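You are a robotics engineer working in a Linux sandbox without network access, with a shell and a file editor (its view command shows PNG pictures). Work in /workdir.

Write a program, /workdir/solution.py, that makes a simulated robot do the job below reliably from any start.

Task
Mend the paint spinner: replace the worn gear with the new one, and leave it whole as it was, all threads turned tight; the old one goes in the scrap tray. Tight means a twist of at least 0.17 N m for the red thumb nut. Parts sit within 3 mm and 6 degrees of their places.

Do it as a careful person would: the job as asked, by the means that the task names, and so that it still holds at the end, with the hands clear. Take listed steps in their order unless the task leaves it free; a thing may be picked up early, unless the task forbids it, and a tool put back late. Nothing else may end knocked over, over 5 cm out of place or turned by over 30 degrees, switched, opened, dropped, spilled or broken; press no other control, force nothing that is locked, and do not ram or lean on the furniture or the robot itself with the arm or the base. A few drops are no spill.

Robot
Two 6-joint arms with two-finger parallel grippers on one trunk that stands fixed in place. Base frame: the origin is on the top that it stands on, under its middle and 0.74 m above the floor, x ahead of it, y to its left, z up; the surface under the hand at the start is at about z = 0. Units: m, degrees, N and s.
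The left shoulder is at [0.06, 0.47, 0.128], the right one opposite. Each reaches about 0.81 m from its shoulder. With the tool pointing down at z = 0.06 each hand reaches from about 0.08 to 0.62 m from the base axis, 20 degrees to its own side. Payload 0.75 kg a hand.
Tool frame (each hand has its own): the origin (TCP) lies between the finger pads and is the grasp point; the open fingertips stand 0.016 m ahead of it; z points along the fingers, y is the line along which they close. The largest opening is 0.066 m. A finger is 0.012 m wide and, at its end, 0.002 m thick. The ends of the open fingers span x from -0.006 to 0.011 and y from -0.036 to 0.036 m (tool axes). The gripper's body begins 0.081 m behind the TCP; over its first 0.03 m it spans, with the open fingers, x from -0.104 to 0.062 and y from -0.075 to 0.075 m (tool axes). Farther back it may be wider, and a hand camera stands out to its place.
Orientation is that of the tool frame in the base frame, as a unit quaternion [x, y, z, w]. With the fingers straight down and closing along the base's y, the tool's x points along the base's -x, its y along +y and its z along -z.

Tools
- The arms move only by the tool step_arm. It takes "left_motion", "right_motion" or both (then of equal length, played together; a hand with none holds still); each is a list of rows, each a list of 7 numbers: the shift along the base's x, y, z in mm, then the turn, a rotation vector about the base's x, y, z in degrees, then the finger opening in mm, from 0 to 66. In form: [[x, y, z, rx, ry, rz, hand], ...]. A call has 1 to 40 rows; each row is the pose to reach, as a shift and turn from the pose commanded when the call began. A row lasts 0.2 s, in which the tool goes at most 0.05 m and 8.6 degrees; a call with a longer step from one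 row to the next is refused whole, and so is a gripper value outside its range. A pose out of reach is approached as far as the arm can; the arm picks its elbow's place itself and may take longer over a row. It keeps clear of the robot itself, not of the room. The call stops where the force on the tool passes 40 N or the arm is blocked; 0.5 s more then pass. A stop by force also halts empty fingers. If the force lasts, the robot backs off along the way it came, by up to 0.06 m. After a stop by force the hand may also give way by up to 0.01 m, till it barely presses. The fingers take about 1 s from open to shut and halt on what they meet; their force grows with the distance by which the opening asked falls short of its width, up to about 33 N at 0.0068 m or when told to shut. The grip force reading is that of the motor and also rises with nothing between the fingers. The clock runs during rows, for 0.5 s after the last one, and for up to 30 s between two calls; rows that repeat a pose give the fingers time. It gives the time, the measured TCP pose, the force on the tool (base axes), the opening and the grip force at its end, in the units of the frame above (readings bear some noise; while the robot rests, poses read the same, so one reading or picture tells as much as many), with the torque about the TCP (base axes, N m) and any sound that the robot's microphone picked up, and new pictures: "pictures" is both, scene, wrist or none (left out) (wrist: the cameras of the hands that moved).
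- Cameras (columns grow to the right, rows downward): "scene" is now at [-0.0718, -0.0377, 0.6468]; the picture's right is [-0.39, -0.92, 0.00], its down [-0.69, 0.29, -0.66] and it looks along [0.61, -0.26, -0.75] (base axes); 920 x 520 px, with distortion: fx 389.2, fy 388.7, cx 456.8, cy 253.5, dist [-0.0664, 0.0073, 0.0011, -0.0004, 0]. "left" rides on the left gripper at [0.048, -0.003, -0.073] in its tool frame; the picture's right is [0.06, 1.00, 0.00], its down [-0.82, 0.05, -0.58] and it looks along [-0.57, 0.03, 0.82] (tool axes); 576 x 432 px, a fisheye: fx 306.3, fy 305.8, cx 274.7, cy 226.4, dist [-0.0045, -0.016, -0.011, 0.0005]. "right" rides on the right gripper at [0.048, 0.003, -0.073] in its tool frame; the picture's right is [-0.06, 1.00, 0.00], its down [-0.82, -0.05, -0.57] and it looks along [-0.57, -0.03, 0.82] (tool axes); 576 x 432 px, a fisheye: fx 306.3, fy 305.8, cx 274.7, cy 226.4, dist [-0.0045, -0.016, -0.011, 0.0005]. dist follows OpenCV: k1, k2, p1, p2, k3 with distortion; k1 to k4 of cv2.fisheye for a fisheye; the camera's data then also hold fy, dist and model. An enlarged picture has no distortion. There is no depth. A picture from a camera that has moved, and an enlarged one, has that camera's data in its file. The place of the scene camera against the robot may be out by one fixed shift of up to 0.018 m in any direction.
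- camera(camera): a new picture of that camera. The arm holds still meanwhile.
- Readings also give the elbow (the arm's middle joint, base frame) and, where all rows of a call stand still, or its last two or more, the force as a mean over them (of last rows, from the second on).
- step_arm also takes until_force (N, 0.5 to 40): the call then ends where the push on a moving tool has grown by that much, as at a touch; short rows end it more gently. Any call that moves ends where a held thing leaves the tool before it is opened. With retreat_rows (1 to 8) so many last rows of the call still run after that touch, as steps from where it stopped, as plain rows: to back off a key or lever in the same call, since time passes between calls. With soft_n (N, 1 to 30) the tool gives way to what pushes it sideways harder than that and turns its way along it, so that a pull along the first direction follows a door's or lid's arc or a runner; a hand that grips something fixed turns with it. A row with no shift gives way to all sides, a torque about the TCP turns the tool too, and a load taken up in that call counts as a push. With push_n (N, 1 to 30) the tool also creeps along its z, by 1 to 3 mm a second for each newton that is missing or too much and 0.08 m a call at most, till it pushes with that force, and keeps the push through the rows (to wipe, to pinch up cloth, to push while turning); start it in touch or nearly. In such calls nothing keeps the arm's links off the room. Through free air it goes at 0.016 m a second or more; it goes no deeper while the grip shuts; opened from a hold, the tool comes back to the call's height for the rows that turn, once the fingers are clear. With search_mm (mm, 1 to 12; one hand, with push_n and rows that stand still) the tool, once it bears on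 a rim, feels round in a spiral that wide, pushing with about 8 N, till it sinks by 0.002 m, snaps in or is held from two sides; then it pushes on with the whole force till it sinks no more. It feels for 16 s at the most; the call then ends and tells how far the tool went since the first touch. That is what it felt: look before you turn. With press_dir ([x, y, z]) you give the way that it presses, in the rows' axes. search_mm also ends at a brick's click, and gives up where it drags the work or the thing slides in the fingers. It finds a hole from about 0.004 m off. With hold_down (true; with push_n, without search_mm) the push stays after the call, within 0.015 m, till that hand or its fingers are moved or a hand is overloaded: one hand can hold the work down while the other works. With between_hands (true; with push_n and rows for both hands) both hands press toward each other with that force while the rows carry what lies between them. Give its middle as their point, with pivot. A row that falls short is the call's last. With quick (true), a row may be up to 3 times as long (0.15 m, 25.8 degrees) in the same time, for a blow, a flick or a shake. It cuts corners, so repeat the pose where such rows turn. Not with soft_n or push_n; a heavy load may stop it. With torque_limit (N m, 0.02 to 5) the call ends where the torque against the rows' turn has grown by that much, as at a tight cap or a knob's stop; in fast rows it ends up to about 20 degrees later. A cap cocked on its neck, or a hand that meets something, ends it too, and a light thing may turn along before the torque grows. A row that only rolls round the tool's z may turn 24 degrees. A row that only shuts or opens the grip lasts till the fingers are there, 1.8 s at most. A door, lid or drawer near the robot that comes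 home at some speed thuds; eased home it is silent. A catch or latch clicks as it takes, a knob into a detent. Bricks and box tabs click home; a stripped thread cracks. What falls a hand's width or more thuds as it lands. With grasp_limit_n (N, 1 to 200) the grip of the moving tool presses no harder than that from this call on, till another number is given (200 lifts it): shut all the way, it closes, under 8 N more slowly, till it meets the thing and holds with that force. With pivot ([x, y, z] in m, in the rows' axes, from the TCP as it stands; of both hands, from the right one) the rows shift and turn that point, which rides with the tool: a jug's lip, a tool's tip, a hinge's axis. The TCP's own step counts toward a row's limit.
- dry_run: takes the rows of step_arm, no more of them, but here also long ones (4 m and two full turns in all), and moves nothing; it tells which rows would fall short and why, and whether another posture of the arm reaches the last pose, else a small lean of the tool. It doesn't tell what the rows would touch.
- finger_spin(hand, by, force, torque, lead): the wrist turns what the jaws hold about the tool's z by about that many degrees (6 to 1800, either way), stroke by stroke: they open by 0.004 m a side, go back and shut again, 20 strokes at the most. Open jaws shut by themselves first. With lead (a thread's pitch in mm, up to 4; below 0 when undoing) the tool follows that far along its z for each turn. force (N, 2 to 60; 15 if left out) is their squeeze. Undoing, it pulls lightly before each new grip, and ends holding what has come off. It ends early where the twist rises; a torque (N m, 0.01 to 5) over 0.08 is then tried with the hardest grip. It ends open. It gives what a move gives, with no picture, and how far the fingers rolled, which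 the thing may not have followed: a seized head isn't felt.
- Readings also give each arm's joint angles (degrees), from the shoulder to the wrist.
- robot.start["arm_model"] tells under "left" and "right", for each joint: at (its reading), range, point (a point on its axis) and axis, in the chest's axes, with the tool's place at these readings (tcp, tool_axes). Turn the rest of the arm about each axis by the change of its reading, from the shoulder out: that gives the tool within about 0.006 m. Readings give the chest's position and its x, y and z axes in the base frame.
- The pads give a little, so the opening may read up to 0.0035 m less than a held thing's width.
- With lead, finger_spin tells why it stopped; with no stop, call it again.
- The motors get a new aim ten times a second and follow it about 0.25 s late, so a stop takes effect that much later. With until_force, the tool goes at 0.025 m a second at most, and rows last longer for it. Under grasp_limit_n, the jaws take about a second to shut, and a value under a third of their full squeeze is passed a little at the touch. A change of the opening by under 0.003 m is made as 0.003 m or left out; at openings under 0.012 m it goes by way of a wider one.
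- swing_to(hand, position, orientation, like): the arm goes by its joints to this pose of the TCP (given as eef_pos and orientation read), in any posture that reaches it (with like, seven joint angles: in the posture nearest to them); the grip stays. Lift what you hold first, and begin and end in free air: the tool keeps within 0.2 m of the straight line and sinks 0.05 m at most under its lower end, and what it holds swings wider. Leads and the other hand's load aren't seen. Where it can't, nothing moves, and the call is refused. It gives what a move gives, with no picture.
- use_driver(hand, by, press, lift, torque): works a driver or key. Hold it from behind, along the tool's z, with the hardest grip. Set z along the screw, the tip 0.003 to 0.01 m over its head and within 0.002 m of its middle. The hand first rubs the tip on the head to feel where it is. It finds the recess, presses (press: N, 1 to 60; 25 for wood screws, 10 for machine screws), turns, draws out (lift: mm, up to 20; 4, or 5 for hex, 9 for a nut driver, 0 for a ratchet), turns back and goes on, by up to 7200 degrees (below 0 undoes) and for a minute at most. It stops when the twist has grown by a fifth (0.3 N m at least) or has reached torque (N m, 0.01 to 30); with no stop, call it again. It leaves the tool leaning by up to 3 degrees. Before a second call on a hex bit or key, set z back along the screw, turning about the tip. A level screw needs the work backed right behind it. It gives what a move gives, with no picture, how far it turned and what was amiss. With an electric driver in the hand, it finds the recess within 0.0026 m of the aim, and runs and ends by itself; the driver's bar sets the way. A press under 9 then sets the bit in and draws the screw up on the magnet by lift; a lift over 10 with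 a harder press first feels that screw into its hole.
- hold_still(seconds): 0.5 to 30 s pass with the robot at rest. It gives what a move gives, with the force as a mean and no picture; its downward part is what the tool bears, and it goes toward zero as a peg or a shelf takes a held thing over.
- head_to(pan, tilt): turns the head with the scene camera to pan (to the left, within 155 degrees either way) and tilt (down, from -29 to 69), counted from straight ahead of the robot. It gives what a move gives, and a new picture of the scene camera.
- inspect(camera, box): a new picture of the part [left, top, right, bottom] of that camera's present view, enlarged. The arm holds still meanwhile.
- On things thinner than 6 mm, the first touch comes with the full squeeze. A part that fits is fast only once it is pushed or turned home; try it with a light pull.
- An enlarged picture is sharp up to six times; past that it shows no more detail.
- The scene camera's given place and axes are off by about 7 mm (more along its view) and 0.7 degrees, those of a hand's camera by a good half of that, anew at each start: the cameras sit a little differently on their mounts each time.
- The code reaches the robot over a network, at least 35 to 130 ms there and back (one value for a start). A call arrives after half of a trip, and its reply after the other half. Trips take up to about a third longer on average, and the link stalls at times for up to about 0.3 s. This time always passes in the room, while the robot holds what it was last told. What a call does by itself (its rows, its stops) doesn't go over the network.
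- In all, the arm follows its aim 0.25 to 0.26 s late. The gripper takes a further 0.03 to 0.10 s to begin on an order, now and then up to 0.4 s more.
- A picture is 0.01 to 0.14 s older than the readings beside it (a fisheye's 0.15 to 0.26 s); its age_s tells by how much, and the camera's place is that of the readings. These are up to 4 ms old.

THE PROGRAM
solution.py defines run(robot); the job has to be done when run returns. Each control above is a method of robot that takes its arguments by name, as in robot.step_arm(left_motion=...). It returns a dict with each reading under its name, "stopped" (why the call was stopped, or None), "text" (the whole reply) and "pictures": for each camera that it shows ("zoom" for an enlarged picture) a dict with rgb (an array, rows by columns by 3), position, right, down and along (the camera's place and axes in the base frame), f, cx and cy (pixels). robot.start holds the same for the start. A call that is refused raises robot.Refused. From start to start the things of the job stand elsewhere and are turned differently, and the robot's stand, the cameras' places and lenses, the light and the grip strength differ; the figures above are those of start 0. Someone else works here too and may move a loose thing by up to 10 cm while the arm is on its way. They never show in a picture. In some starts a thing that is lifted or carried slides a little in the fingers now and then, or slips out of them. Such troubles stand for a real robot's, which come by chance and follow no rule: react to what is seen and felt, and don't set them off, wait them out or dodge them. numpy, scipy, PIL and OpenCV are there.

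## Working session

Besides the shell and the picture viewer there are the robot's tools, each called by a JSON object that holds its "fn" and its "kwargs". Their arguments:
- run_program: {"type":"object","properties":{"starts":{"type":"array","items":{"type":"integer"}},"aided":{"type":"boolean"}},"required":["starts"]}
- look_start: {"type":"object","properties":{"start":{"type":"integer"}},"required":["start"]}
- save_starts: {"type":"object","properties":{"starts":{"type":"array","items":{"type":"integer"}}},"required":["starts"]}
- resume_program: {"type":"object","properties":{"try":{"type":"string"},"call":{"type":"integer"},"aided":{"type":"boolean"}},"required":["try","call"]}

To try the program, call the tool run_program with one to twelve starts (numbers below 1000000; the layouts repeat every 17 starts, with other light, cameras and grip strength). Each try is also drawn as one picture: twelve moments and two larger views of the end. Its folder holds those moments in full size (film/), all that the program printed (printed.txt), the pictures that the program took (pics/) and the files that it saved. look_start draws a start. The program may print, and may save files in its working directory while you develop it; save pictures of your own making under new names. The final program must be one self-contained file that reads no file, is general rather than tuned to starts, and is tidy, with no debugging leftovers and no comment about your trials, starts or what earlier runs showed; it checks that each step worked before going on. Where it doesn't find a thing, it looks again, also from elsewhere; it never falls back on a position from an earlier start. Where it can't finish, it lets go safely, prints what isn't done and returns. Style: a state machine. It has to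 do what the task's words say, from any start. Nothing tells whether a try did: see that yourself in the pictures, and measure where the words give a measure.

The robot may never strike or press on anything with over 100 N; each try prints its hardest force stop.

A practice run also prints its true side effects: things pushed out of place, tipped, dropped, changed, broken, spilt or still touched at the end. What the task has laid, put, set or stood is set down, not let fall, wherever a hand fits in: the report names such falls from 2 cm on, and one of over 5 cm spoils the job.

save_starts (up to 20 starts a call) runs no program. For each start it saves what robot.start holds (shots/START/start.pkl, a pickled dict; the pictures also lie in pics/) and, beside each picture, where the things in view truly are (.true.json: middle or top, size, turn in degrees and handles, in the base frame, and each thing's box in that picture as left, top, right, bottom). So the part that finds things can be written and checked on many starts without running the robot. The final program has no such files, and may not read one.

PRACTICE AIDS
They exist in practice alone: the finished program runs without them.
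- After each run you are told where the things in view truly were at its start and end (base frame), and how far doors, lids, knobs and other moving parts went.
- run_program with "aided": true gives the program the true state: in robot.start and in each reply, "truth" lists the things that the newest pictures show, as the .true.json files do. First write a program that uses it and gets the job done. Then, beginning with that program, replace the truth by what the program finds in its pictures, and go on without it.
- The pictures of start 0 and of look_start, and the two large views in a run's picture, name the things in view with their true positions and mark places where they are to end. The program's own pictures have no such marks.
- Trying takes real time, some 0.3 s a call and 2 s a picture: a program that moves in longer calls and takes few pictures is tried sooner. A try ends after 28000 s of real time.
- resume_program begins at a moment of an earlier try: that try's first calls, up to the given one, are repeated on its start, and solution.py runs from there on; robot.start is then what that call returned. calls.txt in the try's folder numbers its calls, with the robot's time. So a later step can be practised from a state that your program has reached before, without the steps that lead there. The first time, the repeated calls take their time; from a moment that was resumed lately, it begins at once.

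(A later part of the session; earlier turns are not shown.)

```bash
cd /workdir && cat src/c_view.py
```

```text
# --------------------------------------------------------------------------------------- vision

class View:
    """A picture with its camera, in which shapes are sought and fitted by their edges."""

    def __init__(self, picture):
        self.rgb = picture['rgb']
        self.pose = frame([picture[k] for k in ('right', 'down', 'along')], picture['position'])
        self.focal = np.array([picture['f'], picture.get('fy', picture['f'])])
        self.centre = np.array([picture['cx'], picture['cy']])
        self.model, self.dist = picture.get('model'), picture.get('dist')
        self.size = np.array(self.rgb.shape[1::-1])
        self.log = np.log(self.rgb.astype(np.float32) + 25)
        self.hidden = np.zeros(self.rgb.shape[:2], np.uint8)

    def project(self, points):
        p = apply(inv(self.pose), points)
        xy = p[..., :2] / np.maximum(p[..., 2:], 1)
        if self.dist is not None:
            r = np.hypot(xy[..., :1], xy[..., 1:]) + 1e-9
            if self.model == 'fisheye':
                t = np.arctan(r)
                xy = xy * t / r * np.polyval([*self.dist[::-1], 1], t * t)
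            else:
                xy = xy * np.polyval([self.dist[1], self.dist[0], 1], r * r)
        return xy * self.focal + self.centre

    def scale(self, point):
        """Pixels for each mm at this point."""
        return self.focal[0] / norm(point - self.pose[:3, 3])

    def hide(self, points):
        """Leaves out what lies behind the hull of these points."""
        hull = cv2.convexHull(np.clip(self.project(points), -2e4, 2e4).astype(np.int32))
        cv2.fillConvexPoly(self.hidden, hull, 1)

    def shows(self, uv):
        inside = ((uv > 3) & (uv < self.size - 4)).all(-1)
        col, row = np.moveaxis(np.clip(np.rint(uv), 0, self.size - 1).astype(int), -1, 0)
        return inside & (self.hidden[row, col] == 0), row, col

    def sample(self, points):
        """The log colours at these points, and which of them are in view."""
        seen, row, col = self.shows(self.project(points))
        return self.log[row, col], seen

    def trace(self, T, shape):
        """A shape's points in space and in the picture, their normals there, and which face the camera."""
        points, outward = apply(T, shape[:, :3]), shape[:, 3:6] @ T[:3, :3].T
        uv = self.project(points)
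        along = self.project(points + .05 * np.cross(T[:3, 2], outward)) - uv
        normal = along[:, ::-1] * [1, -1] / (norm(along, axis=1)[:, None] + 1e-12)
        normal *= np.sign(((self.project(points + .05 * outward) - uv) * normal).sum(1))[:, None]
        sight = self.pose[:3, 3] - points
        facing = shape[:, 6] * (outward * sight).sum(1) >= .15 * norm(sight, axis=1) * abs(shape[:, 6])
        return points, uv, normal, facing

    @staticmethod
    def response(change, tone):
        """How strongly a change of colour across an edge agrees with the edge's tone."""
        return np.where(tone.any(-1), (change * tone).sum(-1), .5 * norm(change, axis=-1))

    def seek(self, poses, shifts, shape, blur, contrast=.1):
        """Scores the shape at every pose under every shift; blur is in mm. Gives a table of poses by shifts."""
        sigma = max(.8, blur * self.scale(poses[0][:3, 3]))
        smooth = cv2.GaussianBlur(self.log, (0, 0), sigma) * (-2.5 * sigma)
        d_row, d_col = np.gradient(smooth, axis=(0, 1))
        table = np.zeros((len(poses), len(shifts)))
        for i, T in enumerate(poses):
            points, _, normal, facing = self.trace(T, shape)
            points, normal, tone = points[facing], normal[facing].astype(np.float32), shape[facing, 7:]
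            for k in range(0, len(shifts), 2000):
                seen, row, col = self.shows(self.project(points + shifts[k:k + 2000, None]))
                value = self.response(d_col[row, col] * normal[:, :1] + d_row[row, col] * normal[:, 1:], tone)
                votes = (seen * value / (abs(value) + contrast)).sum(1)
                table[i, k:k + 2000] = votes / np.maximum(seen.sum(1), .4 * len(points))
        return table

    def peaks(self, poses, shifts, shape, blur, count=1, apart=3.):
        """The best scored poses that lie well apart, with their scores."""
        table = self.seek(poses, shifts, shape, blur)
        scores, out = table.max(0), []
        for _ in range(count):
            k = scores.argmax()
            out.append((moved(poses[table[:, k].argmax()], shifts[k]), scores[k]))
            scores[norm((shifts - shifts[k])[:, :2], axis=1) < apart] = -1
        return out

    def edges(self, T, shape, reach):
        """Looks for each point's edge within reach pixels. Gives the points, edges, normals, offsets and weights."""
        _, uv, normal, facing = self.trace(T, shape)
        keep = facing & self.shows(uv)[0]
        shape, uv, normal = shape[keep], uv[keep], normal[keep]
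        if not keep.any():
            return shape[:, :3], uv, normal, np.zeros(0), np.zeros(0)
        steps = span(reach + 1, .5)
        grid = (uv[:, None] + normal[:, None] * steps[:, None]).astype(np.float32)
        profile = cv2.remap(cv2.GaussianBlur(self.log, (0, 0), .8), grid[..., 0], grid[..., 1], cv2.INTER_CUBIC,
                            borderMode=cv2.BORDER_REPLICATE)
        value = self.response(profile[:, :-2] - profile[:, 2:], shape[:, None, 7:])
        before, here, after = value[:, :-2], value[:, 1:-1], value[:, 2:]
        merit = (here > before) * (here >= after) * here * np.exp(-(steps[2:-2] / reach) ** 2)
        at = np.arange(len(uv)), merit.argmax(1)
        found, peak = merit[at] > 0, here[at]
        bend = np.minimum(before[at] - 2 * peak + after[at], -1e-9)
        offset = found * (steps[2:-2][at[1]] + .25 * (before[at] - after[at]) / bend)
        return shape[:, :3], uv + normal * offset[:, None], normal, offset, found * peak ** 2 / (peak ** 2 + .02 ** 2)

    def fit(self, T, shape, doubt, reaches=(1., .7, .5, .4, .3)):
        """Refines the pose T, which may be off by doubt (three shifts, three turns); reaches are in mm."""
        twist, pixels = np.zeros(6), self.scale(T[:3, 3])
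        for reach in np.maximum(np.array(reaches) * pixels, 1.5):
            points, uv, normal, _, weight = self.edges(T @ pose(*twist), shape, reach)

            def misses(v):
                return ((self.project(apply(T @ pose(*v), points)) - uv) * normal).sum(1)

            for _ in range(4):
                miss = misses(twist)
                slopes = np.stack([(misses(twist + .01 * e) - miss) / .01 for e in np.eye(6)], 1)
                weighted = slopes.T * weight / (1 + (4 * miss / reach) ** 2)
                twist -= np.linalg.solve(weighted @ slopes + np.diag(np.power(doubt, -2.)),
                                         weighted @ miss + twist / np.square(doubt))
        return T @ pose(*twist)

    def match(self, T, shape):
        """The share of the shape's visible points that lie on an edge."""
        within = max(.7, .15 * self.scale(T[:3, 3]))
        _, _, _, offset, weight = self.edges(T, shape, 3 * within)
        return (weight * (abs(offset) < within)).sum() / max(len(offset), .3 * len(shape))


def level_grid(half, step):
    return np.array([(x, y, 0) for x, y in product(span(half, step), repeat=2)], float)


def locate(view, thing, guess, spread, least=.58):
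    """Measures a thing that lies within spread mm of the guess. None if it isn't there."""
    def shifts(T, half, step, depth, depth_step):
        ray = (T[:3, 3] - view.pose[:3, 3]) / norm(T[:3, 3] - view.pose[:3, 3])
        return (level_grid(half, step)[:, None] + span(depth, depth_step)[:, None] * ray).reshape(-1, 3)

    def turned(T, half, arc):
        return [T @ pose(rz=a) for a in span(min(half, thing.period / 2), np.degrees(arc / thing.radius))]

    def starts():
        """Ever bolder first guesses, each with how far its turn may be off."""
        yield guess, 5
        for half, swivel in [(8, 8), (spread, 180)][:1 + (spread > 8)]:
            poses = [guess] if thing.round else turned(guess, swivel, 4)
            for T, _ in view.peaks(poses, shifts(guess, half, 1.5 if thing.round else 2.5, .7 * half, 5), thing.rough, 1.5, 3):
                T = view.fit(T, thing.rough, [3, 3, 3] + [thing.radius / 40] * 3, (3, 2, 1.5))
                yield T, 180 if thing.round else 2

    best, step = (0, None), 1.25 * thing.grain
    sparse = thing.fine[::3 if len(thing.fine) > 350 else 1]
    for T, swivel in starts():
        poses = turned(T, swivel, 1.5 * thing.grain)
        nearby = shifts(T, min(4 * step, 2.5), step, 4, max(1, 2 * step)) if len(poses) < 100 else level_grid(step, step)
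        (T, _), = view.peaks(poses, nearby, sparse, thing.grain)
        T = view.fit(T, join(thing.fine, *thing.rims), [3] * 6, thing.grain * np.array([3, 3, 2, 2, 1.5, 1, 1]))
        best = max(best, (view.match(T, thing.fine), T), key=lambda entry: entry[0])
        if best[0] > .7:
            break
    return best[1] if best[0] >= least else None


def spot(view, thing, middle, half, count=3):
    """The likeliest poses of a thing that stands within half mm of the middle, from an overview."""
    turns = [0] if thing.round else span(thing.period / 2, np.degrees(6 / thing.radius))
    step = 2.5 if thing.round else 4
    outline = thing.rough[norm(thing.rough[:, :2], axis=1) > 5]
    found = view.peaks([middle @ pose(rz=a) for a in turns], level_grid(half, step), outline[::1 + len(outline) // 40],
                       min(step, thing.radius / 8 + .3), count, apart=thing.radius)
    return [T for T, score in found if score > .4]
```

```bash
cd /workdir && cat src/d_arm.py
```

```text
# ------------------------------------------------------------------------------------------ arm

class Setback(Exception):
    """A step did not work out."""


class Arm:
    """One arm with its camera. The joints sag and stick, so each command leads the wanted pose by that much."""

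    JOINTS = [0, 1, 3, 4, 5, 6]
    SHAKE = np.array([.7, 1.1, .9, .5, .6, .8])
    HAND = 200          # from the wrist to the TCP
    STRETCH = 565       # the farthest that the wrist is sent from the shoulder

    def __init__(self, robot, side):
        start, model = robot.start, robot.start['arm_model'][side]
        chest = frame(start['chest axes'], start['chest position'])
        self.robot, self.side = robot, side
        self.zero = np.array(model['at'])[self.JOINTS]
        self.points = apply(chest, 1000 * np.array(model['point'])[self.JOINTS])
        self.axes = np.array(model['axis'])[self.JOINTS] @ chest[:3, :3].T
        self.home = chest @ frame(model['tool_axes'], model['tcp'])
        self.shoulder = self.points[1]
        self.offset = np.zeros(6)       # how far the joints truly stand from their readings
        self.read(start)
        self.goal = self.command = self.pose
        self.goal_joints, self.slack, self.trim = self.joints, np.zeros(6), np.zeros(6)
        self.opening = 66
        self.lens = View(start['pictures'][side])
        self.mount = self.true_mount = inv(self.pose) @ self.lens.pose

    # kinematics

    def forward(self, joints):
        """The tool's pose at these joint angles, and how it changes with each of them."""
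        T, points, axes = np.eye(4), [], []
        turns = Rotation.from_rotvec(self.axes * (joints - self.zero)[:, None], degrees=True).as_matrix()
        for point, axis, turn in zip(self.points, self.axes, turns):
            points.append(apply(T, point))
            axes.append(T[:3, :3] @ axis)
            T = T @ np.block([[turn, (point - turn @ point)[:, None]], [np.eye(4)[3]]])
        T = T @ self.home
        return T, np.c_[np.radians(np.cross(axes, T[:3, 3] - points)), axes].T

    def inverse(self, T, seed=None):
        """The joint angles for a pose, with the elbow up."""
        waist = self.bearing(T)
        joints = np.array([waist, 20, 80, 0, 80, wrap(waist + 180 - heading(T[:3, 0]))] if seed is None else seed)
        for _ in range(40):
            here, slopes = self.forward(joints)
            miss = gap(T, here)
            if abs(miss).max() < 1e-3:
                break
            change = np.linalg.solve(slopes.T @ slopes + 1e-3 * np.eye(6), slopes.T @ miss)
            joints = joints + change * min(1, 15 / abs(change).max())
        return joints

    def bearing(self, T):
        return heading(T[:3, 3] - self.shoulder)

    def reach(self, T):
        return norm((T[:3, 3] - self.shoulder)[:2])

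    def swung(self, T, rise):
        """The pose that the shoulder alone makes of T in raising it by so much."""
        turn = np.cross(T[:3, 3] - self.shoulder, [0, 0, 1]) * np.degrees(rise / self.reach(T) ** 2)
        return pose(*self.shoulder, *turn) @ pose(*-self.shoulder) @ T

    def leaned(self, T):
        """T with the fingers leaning outward as far as it takes to reach it."""
        axis = np.cross(T[:3, 3] - self.shoulder, [0, 0, 1]) / self.reach(T)
        for lean in range(50):
            L = moved(T, turn=axis * lean)
            if norm(apply(L, [0, 0, -self.HAND]) - self.shoulder) < self.STRETCH:
                return L
        raise Setback('a place is out of reach')

    # commands

    def note(self, reading, seed):
        self.joints = self.inverse(reading, seed) + self.offset
        self.pose = self.forward(self.joints)[0]

    def read(self, reply):
        side = self.side
        self.note(frame(Rotation.from_quat(reply[f'{side}_orientation']).as_matrix().T, reply[f'{side}_eef_pos']),
                  np.array(reply[f'{side}_joint angles'])[self.JOINTS])
        self.width = 1000 * reply[f'{side}_width']
        self.twist = self.pose[:3, 2] @ reply[f'{side}_wrist_torque']

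    def lead(self, shake=0):
        """The command that brings the joints to their goal against sag and friction."""
        reach = self.reach(self.goal) / 1000
        sag = np.array([0, 3.1 * reach - .35, .55, 0, 0, 0]) - self.trim
        friction = np.array([.28, 1.7 * reach, .5, .17, .22, .35])
        return self.forward(self.goal_joints - self.offset - sag + friction * self.slack + shake)[0]

    def aim(self, joints):
        self.slack = np.clip(self.slack + (joints - self.goal_joints) / .12, -1, 1)
        self.goal_joints, self.goal = joints, self.forward(joints)[0]
        return self.lead()

    def path(self, T, step):
        """The commands for a straight way to T in rows of at most step mm."""
        first, last, origin = self.goal_joints, self.inverse(T), self.goal[:3, 3]
        way = gap(T, self.goal)
        turn = max(norm(way[3:]), abs((last - first) @ [-1, 0, 0, 0, 0, 1]))
        count, commands = int(np.ceil(max(norm(way[:3]) / step, turn / 6.5, 1))), []
        for share in np.arange(1, count + 1) / count:
            between = self.forward(first + share * (last - first))[0]
            between[:3, 3] = origin + share * way[:3]
            commands.append(self.aim(self.inverse(between, self.goal_joints)))
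        return commands

    def play(self, rows, **options):
        motion = [[*map(float, row), self.opening] for row in rows]
        reply = self.robot.step_arm(**{f'{self.side}_motion': motion}, **options)
        self.read(reply)
        if reply['stopped'] or norm(gap(self.pose, self.command)[:3]) > 60:
            self.swing(raised(self.pose, 5))
            raise Setback(f'the arm stopped short ({reply["stopped"]})')

    def send(self, commands, **options):
        if len(commands) > 24:
            self.send(commands[:-24], **options)
        rows, self.command = [gap(C, self.command) for C in commands[-24:]], commands[-1]
        self.play(rows, **options)

    # moves

    def swing(self, T):
        """Goes to T by the joints, and sets the tracked command anew."""
        self.command = self.aim(self.inverse(T))
        like = np.insert(self.goal_joints, 2, 0)
        self.read(self.robot.swing_to(hand=self.side, position=(self.command[:3, 3] / 1000).tolist(), like=like.tolist(),
                                      orientation=Rotation.from_matrix(self.command[:3, :3]).as_quat().tolist()))

    def move(self, *poses, step=35):
        """Goes through the poses and comes to rest without straining against the joints' friction."""
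        commands = [C for T in poses for C in self.path(T, step)]
        self.slack[:] = 0
        self.send(commands + [commands[-1], self.lead()])

    def press(self, T, step=4):
        """Goes toward T and keeps pushing if something is in the way."""
        self.send(self.path(T, step))

    def relax(self):
        """Stays where the tool is, pushing on nothing."""
        self.aim(self.joints)
        self.slack[:] = 0
        self.send([self.lead()])

    def settle(self, T, step=25):
        """Goes to T and shakes the joints loose, so that they come to rest in the middle of their friction."""
        commands = self.path(T, step)
        self.slack[:] = 0
        self.send(commands + [self.lead(self.SHAKE * (1 - .08 * k) * (-1) ** k) for k in range(10)] + [self.lead()])
        self.trim += .6 * np.clip(self.goal_joints - self.joints, -.6, .6)

    def roll(self, to, advance=0., step=24):
        """Turns the last joint alone to this angle, while the tool advances along its axis."""
        first, by = self.command, to - self.goal_joints[5]
        shares = np.linspace(0, 1, int(np.ceil(abs(by) / step + .01)) + 1)[1:]
        self.goal, self.command = (T @ pose(z=advance, rz=by) for T in (self.goal, first))
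        self.goal_joints = self.inverse(self.goal, [*self.goal_joints[:5], to])
        self.play([np.r_[first[:3, 2] * advance, first[:3, 2] * by] * share for share in shares])

    def grip(self, opening, force=20):
        self.opening = opening
        self.send([self.command], grasp_limit_n=force)

    # camera

    def calibrate(self, sights):
        """Fits the wrist's offsets and the camera's mount to sights of one level thing: (joints, pose in the camera)."""
        def places(v):
            return [self.forward(joints + np.r_[0, 0, 0, v[:3]])[0] @ pose(*v[3:9]) @ self.true_mount @ seen
                    for joints, seen in sights]

        def misses(v):
            level = pose(*v[9:12], rz=v[12])
            return np.concatenate([v[:9] / [2, 2, 3, 5, 5, .1, .6, .6, .6],
                                   *[gap(T, level) / np.repeat([.15, .06], 3) for T in places(v)]])

        first = places(np.zeros(9))[0]
        best = least_squares(misses, np.r_[np.zeros(9), first[:3, 3], heading(first[:3, 0])]).x
        self.true_mount = pose(*best[3:9]) @ self.true_mount
        self.offset[3:] += best[:3]
        self.aim(self.joints + np.r_[0, 0, 0, best[:3]])
        view = self.look(apply(self.pose, [(0, -46, 16), (0, 46, 16)]))
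        view.hidden[:] = 0
        (fingers, _), = view.peaks([self.pose @ pose(rx=90)], span(20, .5)[:, None] * self.pose[:3, 2], FINGER_EDGES, .5)
        fingers = inv(self.pose) @ view.fit(fingers, FINGER_EDGES, [.1, 3, .1, .02, .02, .02])
        self.true_mount = pose(z=-fingers[2, 3]) @ self.true_mount

    def look(self, points=None):
        """A view from the hand: enlarged round these points, or whole."""
        if points is None:
            view = View(self.robot.camera(camera=self.side)['pictures'][self.side])
        else:
            self.lens.pose = self.pose @ self.true_mount
            uv = self.lens.project(points)
            half = np.clip(np.ptp(uv, axis=0).max() / 2, 50, 200)
            middle = np.clip((uv.min(0) + uv.max(0)) / 2, half, self.lens.size - half)
            box = np.r_[middle - half, middle + half].astype(int).tolist()
            view = View(self.robot.inspect(camera=self.side, box=box)['pictures']['zoom'])
        self.note(view.pose @ inv(self.mount), self.joints)
        view.pose = self.pose @ self.true_mount
        for hull in finger_hulls(self.width):
            view.hide(apply(self.pose, hull))
        return view
```

```bash
cd /workdir && cat src/e_job.py; cat src/z_dev.py
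```

```text
# ------------------------------------------------------------------------------------------ job

class State(Enum):
    SURVEY = auto()
    CALIBRATE = auto()
    DRAW_NEAR = auto()
    UNSCREW = auto()
    PICK = auto()
    PARK = auto()
    SCRAP = auto()
    FIT = auto()
    SCREW_ON = auto()
    TIGHTEN = auto()
    PUT_BACK = auto()
    LEAVE = auto()
    DONE = auto()


class Job:
    """The state machine. Each state is a method that checks its own result and returns the next state."""

    WORK_REACH = 515    # the farthest from the shoulder that the hand works upright over the spinner
    STROKE = 160        # how far the last joint turns either way on the nut
    THREAD = 6          # the length of the nut's thread, with a pitch of 1
    POLE = (-40, 0)     # the robot's own neck

    def __init__(self, robot):
        self.robot, self.arm = robot, Arm(robot, 'right')
        self.plan = [(NUT, State.PARK), (PLATTER, State.PARK), (BRIDGE, State.PARK), (BLACK, State.PARK),
                     (WORN, State.SCRAP), (NEW, State.FIT), (BLACK, State.FIT), (BRIDGE, State.FIT),
                     (PLATTER, State.FIT), (NUT, State.FIT)]
        self.mounted = [WORN, BLACK, BRIDGE, PLATTER, NUT]
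        self.place = {}             # where each loose thing was last seen
        self.held = None            # the thing in the hand
        self.hold = None            # its pose in the tool's frame
        self.board = None
        self.origin = None          # where the spinner stood, if it has been drawn away from there
        self.scene_shift = np.zeros(3)
        self.clear = 135            # the height at which the tool travels

    def run(self):
        state, setbacks = State.SURVEY, 0
        while state is not State.DONE:
            try:
                state = getattr(self, state.name.lower())()
            except (Setback, self.robot.Refused) as setback:
                setbacks += 1
                print(f'{state.name}: {setback}')
                if setbacks > 12:
                    return self.give_up(state)
                state = self.recover(state)
        print('The spinner is mended.')

    # states

    def survey(self):
        """Gets both arms out of the way and finds the things from the head."""
        Arm(self.robot, 'left').swing(down(250, 330, 220, 150))
        self.arm.swing(self.rest())
        for pan, tilt in (-15, 60), (-35, 55), (5, 55):
            view = View(self.robot.head_to(pan=pan, tilt=tilt)['pictures']['scene'])
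            found = {thing: spot(view, thing, pose(330, -150, z), 300) for thing, z in ((PLATTER, 58), (NEW, 8), (TRAY, 8))}
            (self.board, score), = view.peaks([pose(340, -70, rz=a) for a in span(8, 1)], level_grid(140, 4), BOARD_RIM, 3)
            if all(found.values()) and score > .4:
                self.place = {thing: poses[0] for thing, poses in found.items()}
                return State.CALIBRATE
        raise Setback('the things are not all in sight')

    def calibrate(self):
        """Finds how the hand and its camera truly stand, from several views of the platter."""
        arm, expected, sights = self.arm, self.place[PLATTER], []
        over = self.above(self.grasp_pose(PLATTER, self.find(PLATTER), roll=0))
        for roll, side in (-120, 0), (120, 0), (0, 45), (0, -45):
            arm.roll(roll)
            arm.move(over @ pose(abs(side) / 2, side, rz=roll))
            view = arm.look(PLATTER.hull(self.place[PLATTER], 15))
            sights.append((arm.joints, inv(view.pose) @ self.measure(PLATTER, self.place[PLATTER], view, spread=25)))
        arm.move(over)
        arm.calibrate(sights)
        shift = (self.find_spinner() - expected)[:3, 3] * [1, 1, 0]
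        if norm(shift) < 40:
            self.scene_shift = shift
            self.board, self.place[NEW], self.place[TRAY] = (moved(T, shift) for T in (self.board, self.place[NEW], self.place[TRAY]))
        return State.DRAW_NEAR

    def draw_near(self):
        """Slides the spinner over the board to where the hand can work on it upright."""
        here = self.find_spinner()
        if self.arm.reach(here) <= self.WORK_REACH:
            return State.UNSCREW
        if self.origin is None:
            self.origin = here[:2, 3]
        places = here[:2, 3] + level_grid(200, 5)[:, :2]
        room = [self.over_board(places) - 10, self.WORK_REACH + 70 - norm(places - self.arm.shoulder[:2], axis=1)]
        for thing, share in product((NEW, TRAY), (.5, 1)):
            between = here[:2, 3] + share * (places - here[:2, 3])
            room.append(norm(between - self.place[thing][:2, 3], axis=1) - thing.radius - 25)
        self.slide(places[np.argmax(np.minimum(np.min(room, 0), 95) - .05 * norm(places - here[:2, 3], axis=1))])
        return State.DRAW_NEAR

    def unscrew(self):
        """Turns the nut back, stroke by stroke, until it rests loose on the spindle."""
        arm = self.arm
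        self.find_spinner()
        self.reach_for(NUT, self.grasp_pose(NUT, self.seat(NUT), roll=self.STROKE), .8)
        rise = self.nut_rise()
        for _ in range(12):
            self.close_on(NUT, 25)
            arm.roll(-self.STROKE, -self.STROKE / 180)
            arm.grip(NUT.width + 10)
            arm.roll(self.STROKE if rise < self.THREAD - .6 else 0)
            if rise >= self.THREAD - .6:
                self.rise()
                return State.PICK
            rise = self.nut_rise()
        raise Setback('the nut does not come loose')

    def pick(self):
        """Takes the next part off the spinner or from the table."""
        (thing, then), arm = self.plan[0], self.arm
        if thing in self.mounted:
            self.find_spinner()
            self.place[thing] = self.seat(thing)
        self.reach_for(thing, self.grasp_pose(thing, self.find(thing)), 1.2)
        self.close_on(thing)
        self.held, self.hold = thing, inv(arm.pose) @ self.place[thing]
        self.rise(5 if thing in self.mounted else 12)
        if thing in self.mounted:
            self.mounted.remove(thing)
        self.check_hold()
        if thing is PLATTER and BASE not in self.place:
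            self.place[BASE] = self.place[PLATTER] @ pose(z=-PLATTER.seat[1])
        return then

    def park(self):
        """Lays the part on a free spot."""
        thing = self.held
        self.lay_down(self.free_place(thing))
        self.measure(thing, self.place[thing])
        return self.next_part()

    def scrap(self):
        """Lays the worn gear in the middle of the tray."""
        self.lay_down(self.find(TRAY)[:3, 3] + [0, 0, 4])
        gear, tray = (self.measure(thing, self.place[thing]) for thing in (WORN, TRAY))
        if abs((inv(tray) @ gear)[:2, 3]).max() > 32:
            raise Setback('the worn gear is not in the tray')
        return self.next_part()

    def fit(self):
        """Threads the part over its pin and takes it down to its seat."""
        thing, arm = self.held, self.arm
        depth = thing.pin - thing.seat[1]

        def entry():
            self.check_hold()
            if thing is not PLATTER:
                self.measure(self.marker, self.place[self.marker])
            return self.seat(thing) @ pose(z=depth) @ inv(self.hold)

        if thing is PLATTER:
            self.travel(self.seat(thing) @ inv(self.hold))
        else:
            self.find_spinner()
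        tip = self.home_in(entry(), entry, 8, thing.leeway, 0 if thing.round else thing.radius)
        arm.press(arm.swung(arm.goal, tip[2, 3] - 7 - arm.pose[2, 3]))
        if arm.pose[2, 3] > tip[2, 3] - 3:
            raise Setback(f'the {thing.name} missed its pin')
        if thing is NUT:
            return State.SCREW_ON
        seated = self.seat(thing) @ inv(self.hold)
        for push in 5, 9, 13:
            arm.press(raised(seated, -push))
            if arm.pose[2, 3] < seated[2, 3] + 1:
                break
        if abs(arm.pose[2, 3] - seated[2, 3]) > 3:
            raise Setback(f'the {thing.name} does not come down on its seat')
        self.let_go()
        if thing is not PLATTER:
            self.measure(BASE, self.place[BASE])
        seat = self.seat(thing)
        off = inv(seat) @ self.measure(thing, seat)
        if norm(off[:3, 3]) > 2.5 or angle(off[:3, 2], np.eye(3)[2]) > 4:
            raise Setback(f'the {thing.name} does not sit right')
        self.mounted.append(thing)
        return self.next_part()

    def screw_on(self):
        return State.DONE

    # the spinner

    @property
    def marker(self):
        """The thing that shows where the spinner is."""
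        return PLATTER if PLATTER in self.mounted else BASE

    def find_spinner(self):
        T = self.find(self.marker)
        self.clear = T[2, 3] - self.marker.seat[1] + 127
        return T

    def seat(self, thing):
        """The thing's place in the spinner."""
        T = self.place[self.marker] @ pose(thing.seat[0], 0, thing.seat[1] - self.marker.seat[1])
        if thing in (PLATTER, NUT):
            T = facing(T, self.arm.bearing(T) + 180 + (self.STROKE if thing is self.held is NUT else 0))
        return T

    def nut_rise(self):
        """How far the nut stands above the platter's hub."""
        platter = self.measure(PLATTER, self.place[PLATTER])
        return (inv(platter) @ self.measure(NUT, self.place[NUT]))[2, 3] - PLATTER.height

    def slide(self, to):
        """Slides the whole spinner by the platter's hub."""
        arm, here = self.arm, self.place[PLATTER]
        shift = np.r_[to - here[:2, 3], 0]
        far = max(here, moved(here, shift), key=arm.reach)
        self.reach_for(PLATTER, moved(self.grasp_pose(PLATTER, far, roll=0), (here - far)[:3, 3] + [0, 0, 2]), 2.5)
        self.close_on(PLATTER, 25)
        self.hold = inv(arm.pose) @ self.place[PLATTER]
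        for _ in range(5):
            left = to - (arm.pose @ self.hold)[:2, 3]
            if norm(left) < 5:
                break
            arm.press(moved(arm.goal, [*left, 0]), step=8)
        self.place[PLATTER] = arm.pose @ self.hold
        self.let_go()

    # finding

    def measure(self, thing, guess, view=None, spread=8):
        """Measures a thing near the guess with the hand's camera, and notes its place."""
        view = view or self.arm.look(thing.hull(guess, spread))
        if self.held not in (None, thing):
            view.hide(self.held.hull(self.arm.pose @ self.hold, 2))
        T = locate(view, thing, guess, spread, 180 if spread > 8 or thing.period < 45 else 8)
        if T is None:
            raise Setback(f'the {thing.name} is not where it should be')
        self.place[thing] = T
        return T

    def find(self, thing):
        """Brings the hand over a thing and measures it, looking around for it if need be."""
        for guess in self.guesses(thing):
            self.travel(self.grasp_pose(thing, guess))
            try:
                return self.measure(thing, guess, spread=30)
            except Setback:
                continue
        raise Setback(f'the {thing.name} is nowhere to be seen')

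    def guesses(self, thing):
        """Where the thing may be: its last place, then what the head sees, then what the hand sees from high up."""
        arm, last = self.arm, self.place[thing]
        yield last
        level = pose(*last[:3, 3], rz=heading(last[:3, 0]))
        arm.move(self.rest())
        x, y = last[:2, 3] - self.POLE
        view = View(self.robot.head_to(pan=heading([x, y]), tilt=min(65, heading([np.hypot(x, y), 650])))['pictures']['scene'])
        view.pose = moved(view.pose, self.scene_shift)
        yield from spot(view, thing, level, 160)
        for yaw in arm.bearing(last) + np.array([180, 90, 270]):
            arm.move(arm.leaned(down(*last[:2, 3], 230, yaw) @ pose(x=110)))
            yield from spot(arm.look(), thing, level, 160, count=2)

    def over_board(self, places):
        """How far inside the board's rim these places lie."""
        local = apply(inv(self.board), np.c_[places, np.zeros(len(places))])
        return (abs(BOARD_RIM[:, :2]).max(0) - abs(local[:, :2])).min(1)

    def free_place(self, thing):
        """A flat spot near the spinner with room for the thing and the fingers."""
        spinner = self.place[self.marker][:2, 3]
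        places = level_grid(400, 10)[:, :2] + [250, -150]
        reach, inside = norm(places - self.arm.shoulder[:2], axis=1), self.over_board(places)
        room = [reach - 200, 510 - reach, places[:, 0] - thing.radius + 20, 490 - thing.radius - places[:, 0],
                norm(places - self.POLE, axis=1) - 150, abs(inside) - thing.radius + 15]
        room += [norm(places - T[:2, 3], axis=1) - other.radius - thing.radius for other, T in self.place.items()
                 if other is not thing]
        best = np.argmax(np.minimum(np.min(room, 0), 40) - .03 * norm(places - spinner, axis=1))
        return np.r_[places[best], self.clear - 127 - (0 if inside[best] > 0 else 8)]

    # handling

    def rest(self):
        return down(*self.arm.shoulder[:2] + [230, 10], 230, 180)

    def grasp_pose(self, thing, T, roll=None):
        """The tool's pose that holds the thing at T: along the thing's x, or with the last joint at this roll."""
        arm = self.arm
        pads = T @ pose(z=thing.tips + 4)
        far = arm.reach(T) > self.WORK_REACH + 15
        if roll is not None or thing.period < 180 and (far or thing not in self.mounted):
            pads = facing(pads, arm.bearing(T) + 180 - (roll or 0))
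        pads = raised(arm.leaned(raised(pads @ pose(rx=180), 30)), -30)
        return pads @ pose(-thing.aside, 0, -12)

    def above(self, T):
        return self.arm.leaned(T @ pose(z=min(0, T[2, 3] - self.clear)))

    def rise(self, step=20):
        goal = self.arm.goal
        if goal[2, 3] < self.clear - 10:
            self.arm.move(self.arm.leaned(raised(goal, self.clear - goal[2, 3])), step=step)

    def travel(self, T):
        """Goes over everything to a pose above T."""
        self.rise()
        self.arm.move(self.above(T))

    def home_in(self, T, look_again, height, leeway, lever=0):
        """Comes to rest where the shoulder alone will lower the tool into T, which look_again measures anew."""
        arm = self.arm

        def miss():
            off = gap(T, arm.swung(arm.pose, T[2, 3] - arm.pose[2, 3]))
            return max(norm(off[:2]) + lever * np.radians(abs(off[5])) / 2, norm(off[3:5]) * leeway)

        for attempt in range(16):
            arm.settle(arm.swung(T, height))
            enough = leeway * (1 + attempt / 15)
            if attempt == 0 or miss() < enough:
                T = look_again()
                if miss() < enough:
                    return T
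        raise Setback('the hand does not come to rest on its mark')

    def reach_for(self, thing, G, leeway):
        """Brings the open fingers round the thing, into the pose G."""
        arm = self.arm
        if thing not in self.place:
            self.place[thing] = self.seat(thing)
        offset = inv(self.place[thing]) @ G
        arm.opening = thing.width + 22
        self.travel(G)
        G = self.home_in(G, lambda: self.measure(thing, self.place[thing]) @ offset, thing.height - thing.tips + 6, leeway)
        for _ in range(3):
            if arm.pose[2, 3] > G[2, 3] + 1 and arm.pose[2, 3] < arm.goal[2, 3] + 5:
                arm.press(arm.swung(arm.goal, G[2, 3] + .5 - arm.pose[2, 3]), step=6)
        if arm.pose[2, 3] > G[2, 3] + 3:
            raise Setback(f'the fingers do not get round the {thing.name}')
        arm.relax()

    def close_on(self, thing, force=20):
        self.arm.grip(0, force)
        if not -3 < self.arm.width - thing.width < 2:
            raise Setback(f'the fingers have not got the {thing.name}')

    def check_hold(self):
        """Measures how the thing sits in the fingers."""
        thing, arm = self.held, self.arm
        if abs(arm.width - thing.width) > 4:
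            raise Setback(f'the {thing.name} has slipped')
        last = self.place[thing]
        T = self.measure(thing, arm.pose @ self.hold)
        self.place[thing], self.hold = last, inv(arm.pose) @ T

    def lay_down(self, point):
        """Carries the held thing to this point and lowers it until it is borne."""
        thing, arm = self.held, self.arm
        spot_pose = pose(*point, rz=heading((arm.pose @ self.hold)[:3, 0]))
        self.travel(spot_pose @ inv(self.hold))
        self.check_hold()
        T = spot_pose @ inv(self.hold)
        arm.move(raised(T, 9))
        for height in range(5, -22, -3):
            before = arm.pose[2, 3]
            arm.press(raised(T, height))
            if before - arm.pose[2, 3] < 1.3 and arm.pose[2, 3] - arm.goal[2, 3] > 3.5:
                return self.let_go()
        raise Setback(f'nothing bears the {thing.name}')

    def let_go(self):
        arm = self.arm
        arm.relax()
        if self.held:
            self.place[self.held], self.held = arm.pose @ self.hold, None
        arm.grip(min(66, arm.width + 22))
        self.rise()

    def next_part(self):
        self.plan.pop(0)
        return State.PICK

    # setbacks

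    def recover(self, state):
        """Gets the hand clear, and tells which state to go on with."""
        if self.held and self.arm.width > self.held.width - 4:
            self.rise(5)
            return self.plan[0][1]
        self.held = None
        self.let_go()
        return State.PICK if state in (State.PARK, State.SCRAP, State.FIT, State.SCREW_ON) else state

    def give_up(self, state):
        print('Not done: ' + state.name)


def run(robot):
    Job(robot).run()


# ======================= dev only =======================
import pickle, os, time, io, json
np.set_printoptions(precision=2, suppress=True, linewidth=200)
CFG = json.load(open('/workdir/dev.json'))
THINGS = {t.name: t for t in (BASE, NUT, PLATTER, BRIDGE, BLACK, WORN, NEW, TRAY)}
T0 = time.time()
class Spy:
    def __init__(s, robot, start=None, n=0):
        s.r = robot; s.start = start or robot.start; s.n = n; s.Refused = robot.Refused; s.last = s.start; s.truth = {}
    def __getattr__(s, name):
        def f(**kw):
            s.n += 1
            r = getattr(s.r, name)(**kw)
            if 'clock' in r and 'right_width' in r: s.last = r
            for t in r.get('truth') or []: s.truth[t['name']] = t
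            odd = [l for l in r['text'].split('\n') if l.split(':')[0] not in r and l.strip()] if name in ('step_arm', 'swing_to') else []
            snd = {k: v for k, v in r.items() if 'sound' in k or 'hear' in k}
            if r.get('stopped') or odd or snd: log('!!', name, r.get('stopped'), odd[:3], snd)
            return r
        return f
SPY = None
def log(*a): print(f'[{SPY.n} {SPY.last["clock"]:.0f}s]', *a, flush=True)
def desc(T): return 'None' if T is None else '%s tilt %s yaw %.1f' % (T[:3, 3].round(1), (T[:2, 2] * 57.3).round(1), heading(T[:3, 0]))
def draw(v, T, M):
    im = v.rgb[..., ::-1].copy(); im[v.hidden > 0] = im[v.hidden > 0] // 2 + np.uint8([60, 0, 60])
    _, u, n, ok = v.trace(T, M); ok &= v.shows(u)[0]
    for p in u[ok]: cv2.circle(im, tuple(int(x) for x in p * 16), 16, (0, 255, 0), -1, cv2.LINE_AA, 4)
    return im
_locate = locate
def locate(view, thing, guess, spread, swivel=180, least=.5):
    t = time.process_time(); T = _locate(view, thing, guess, spread, swivel, 0)
    m = 0 if T is None else view.match(T, thing.fine)
    log('  see', thing.name, 'm %.2f' % m, desc(T), 'd', None if T is None else (T - guess)[:3, 3].round(1), '%.1fs' % (time.process_time() - t))
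    tag = f'v{SPY.n:04d}_{thing.name.split()[0]}'
    cv2.imwrite(tag + '.png', view.rgb[..., ::-1])
    pickle.dump(({k: v for k, v in view.__dict__.items() if k not in ('log', 'rgb', 'hidden')}, np.packbits(view.hidden), thing.name, guess, spread, swivel, T), open(tag + '.pkl', 'wb'))
    return T if m >= least else None
def traced(cls, name, after):
    f = getattr(cls, name)
    def g(self, *a, **k):
        try: return f(self, *a, **k)
        finally: after(self, *a, **k)
    setattr(cls, name, g)
def armlog(tag):
    def g(arm, *a, **k):
        r = SPY.last
        log('   ', tag, arm.pose[:3, 3].round(1), 'e', gap(arm.pose, arm.goal), 'w %.1f' % arm.width, 'F', r['right_ft_force'], *(['q7 %.1f lag %.2f tw %.2f' % (arm.joints[5], arm.goal_joints[5] - arm.joints[5], arm.twist)] if tag in ('roll', 'grip') else []))
    return g
for _n in ('settle', 'press', 'roll', 'grip', 'move'): traced(Arm, _n, armlog(_n))
traced(Job, 'check_hold', lambda j: log('  hold', desc(j.hold @ pose(rx=180))))
traced(Job, 'calibrate', lambda j: log('  mount', gap(j.arm.true_mount @ inv(j.arm.mount), np.eye(4)), 'offset', j.arm.offset[3:], 'scene', j.scene_shift, 'board', desc(j.board)))
class Pk(pickle.Pickler):
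    def persistent_id(s, o):
        if isinstance(o, Thing): return ('T', o.name)
        if isinstance(o, State): return ('S', o.name)
        if isinstance(o, Spy): return ('R', '')
class Un(pickle.Unpickler):
    def persistent_load(s, p): return THINGS[p[1]] if p[0] == 'T' else State[p[1]] if p[0] == 'S' else SPY
def save(job, state):
    arm = dict(job.arm.__dict__); arm['lens'] = dict(job.arm.lens.__dict__, log=None, rgb=None, hidden=None)
    Pk(open(f'ck{SPY.n:04d}.pkl', 'wb')).dump((dict(job.__dict__, arm=None), arm, state, SPY.n))
for _s in State:
    def _wrap(s):
        f = getattr(Job, s.name.lower(), None)
        def g(job):
            log('STATE', s.name, job.plan[0][0].name if job.plan else '', 'real %.0f' % (time.time() - T0)); save(job, s)
            if [s.name, len(job.plan)] == CFG.get('stop'): return State.DONE
            return f(job)
        if f: setattr(Job, s.name.lower(), g)
    _wrap(_s)
def run(robot):
    global SPY
    SPY = Spy(robot)
    if CFG.get('resume'):
        d, a, state, SPY.n = Un(open(CFG['resume'], 'rb')).load()
        job = Job.__new__(Job); job.__dict__.update(d); job.arm = Arm.__new__(Arm); job.arm.__dict__.update(a)
        job.arm.lens = View.__new__(View); job.arm.lens.__dict__.update(a['lens']); job.__dict__.update(CFG.get('set', {}))
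        job.arm.read(SPY.hold_still(seconds=.5))
        if CFG.get('script'): return exec(open(CFG['script']).read(), globals(), dict(job=job, arm=job.arm))
        first = Job.survey; Job.survey = lambda j: state
        return job.run()
    Job(SPY).run()
```

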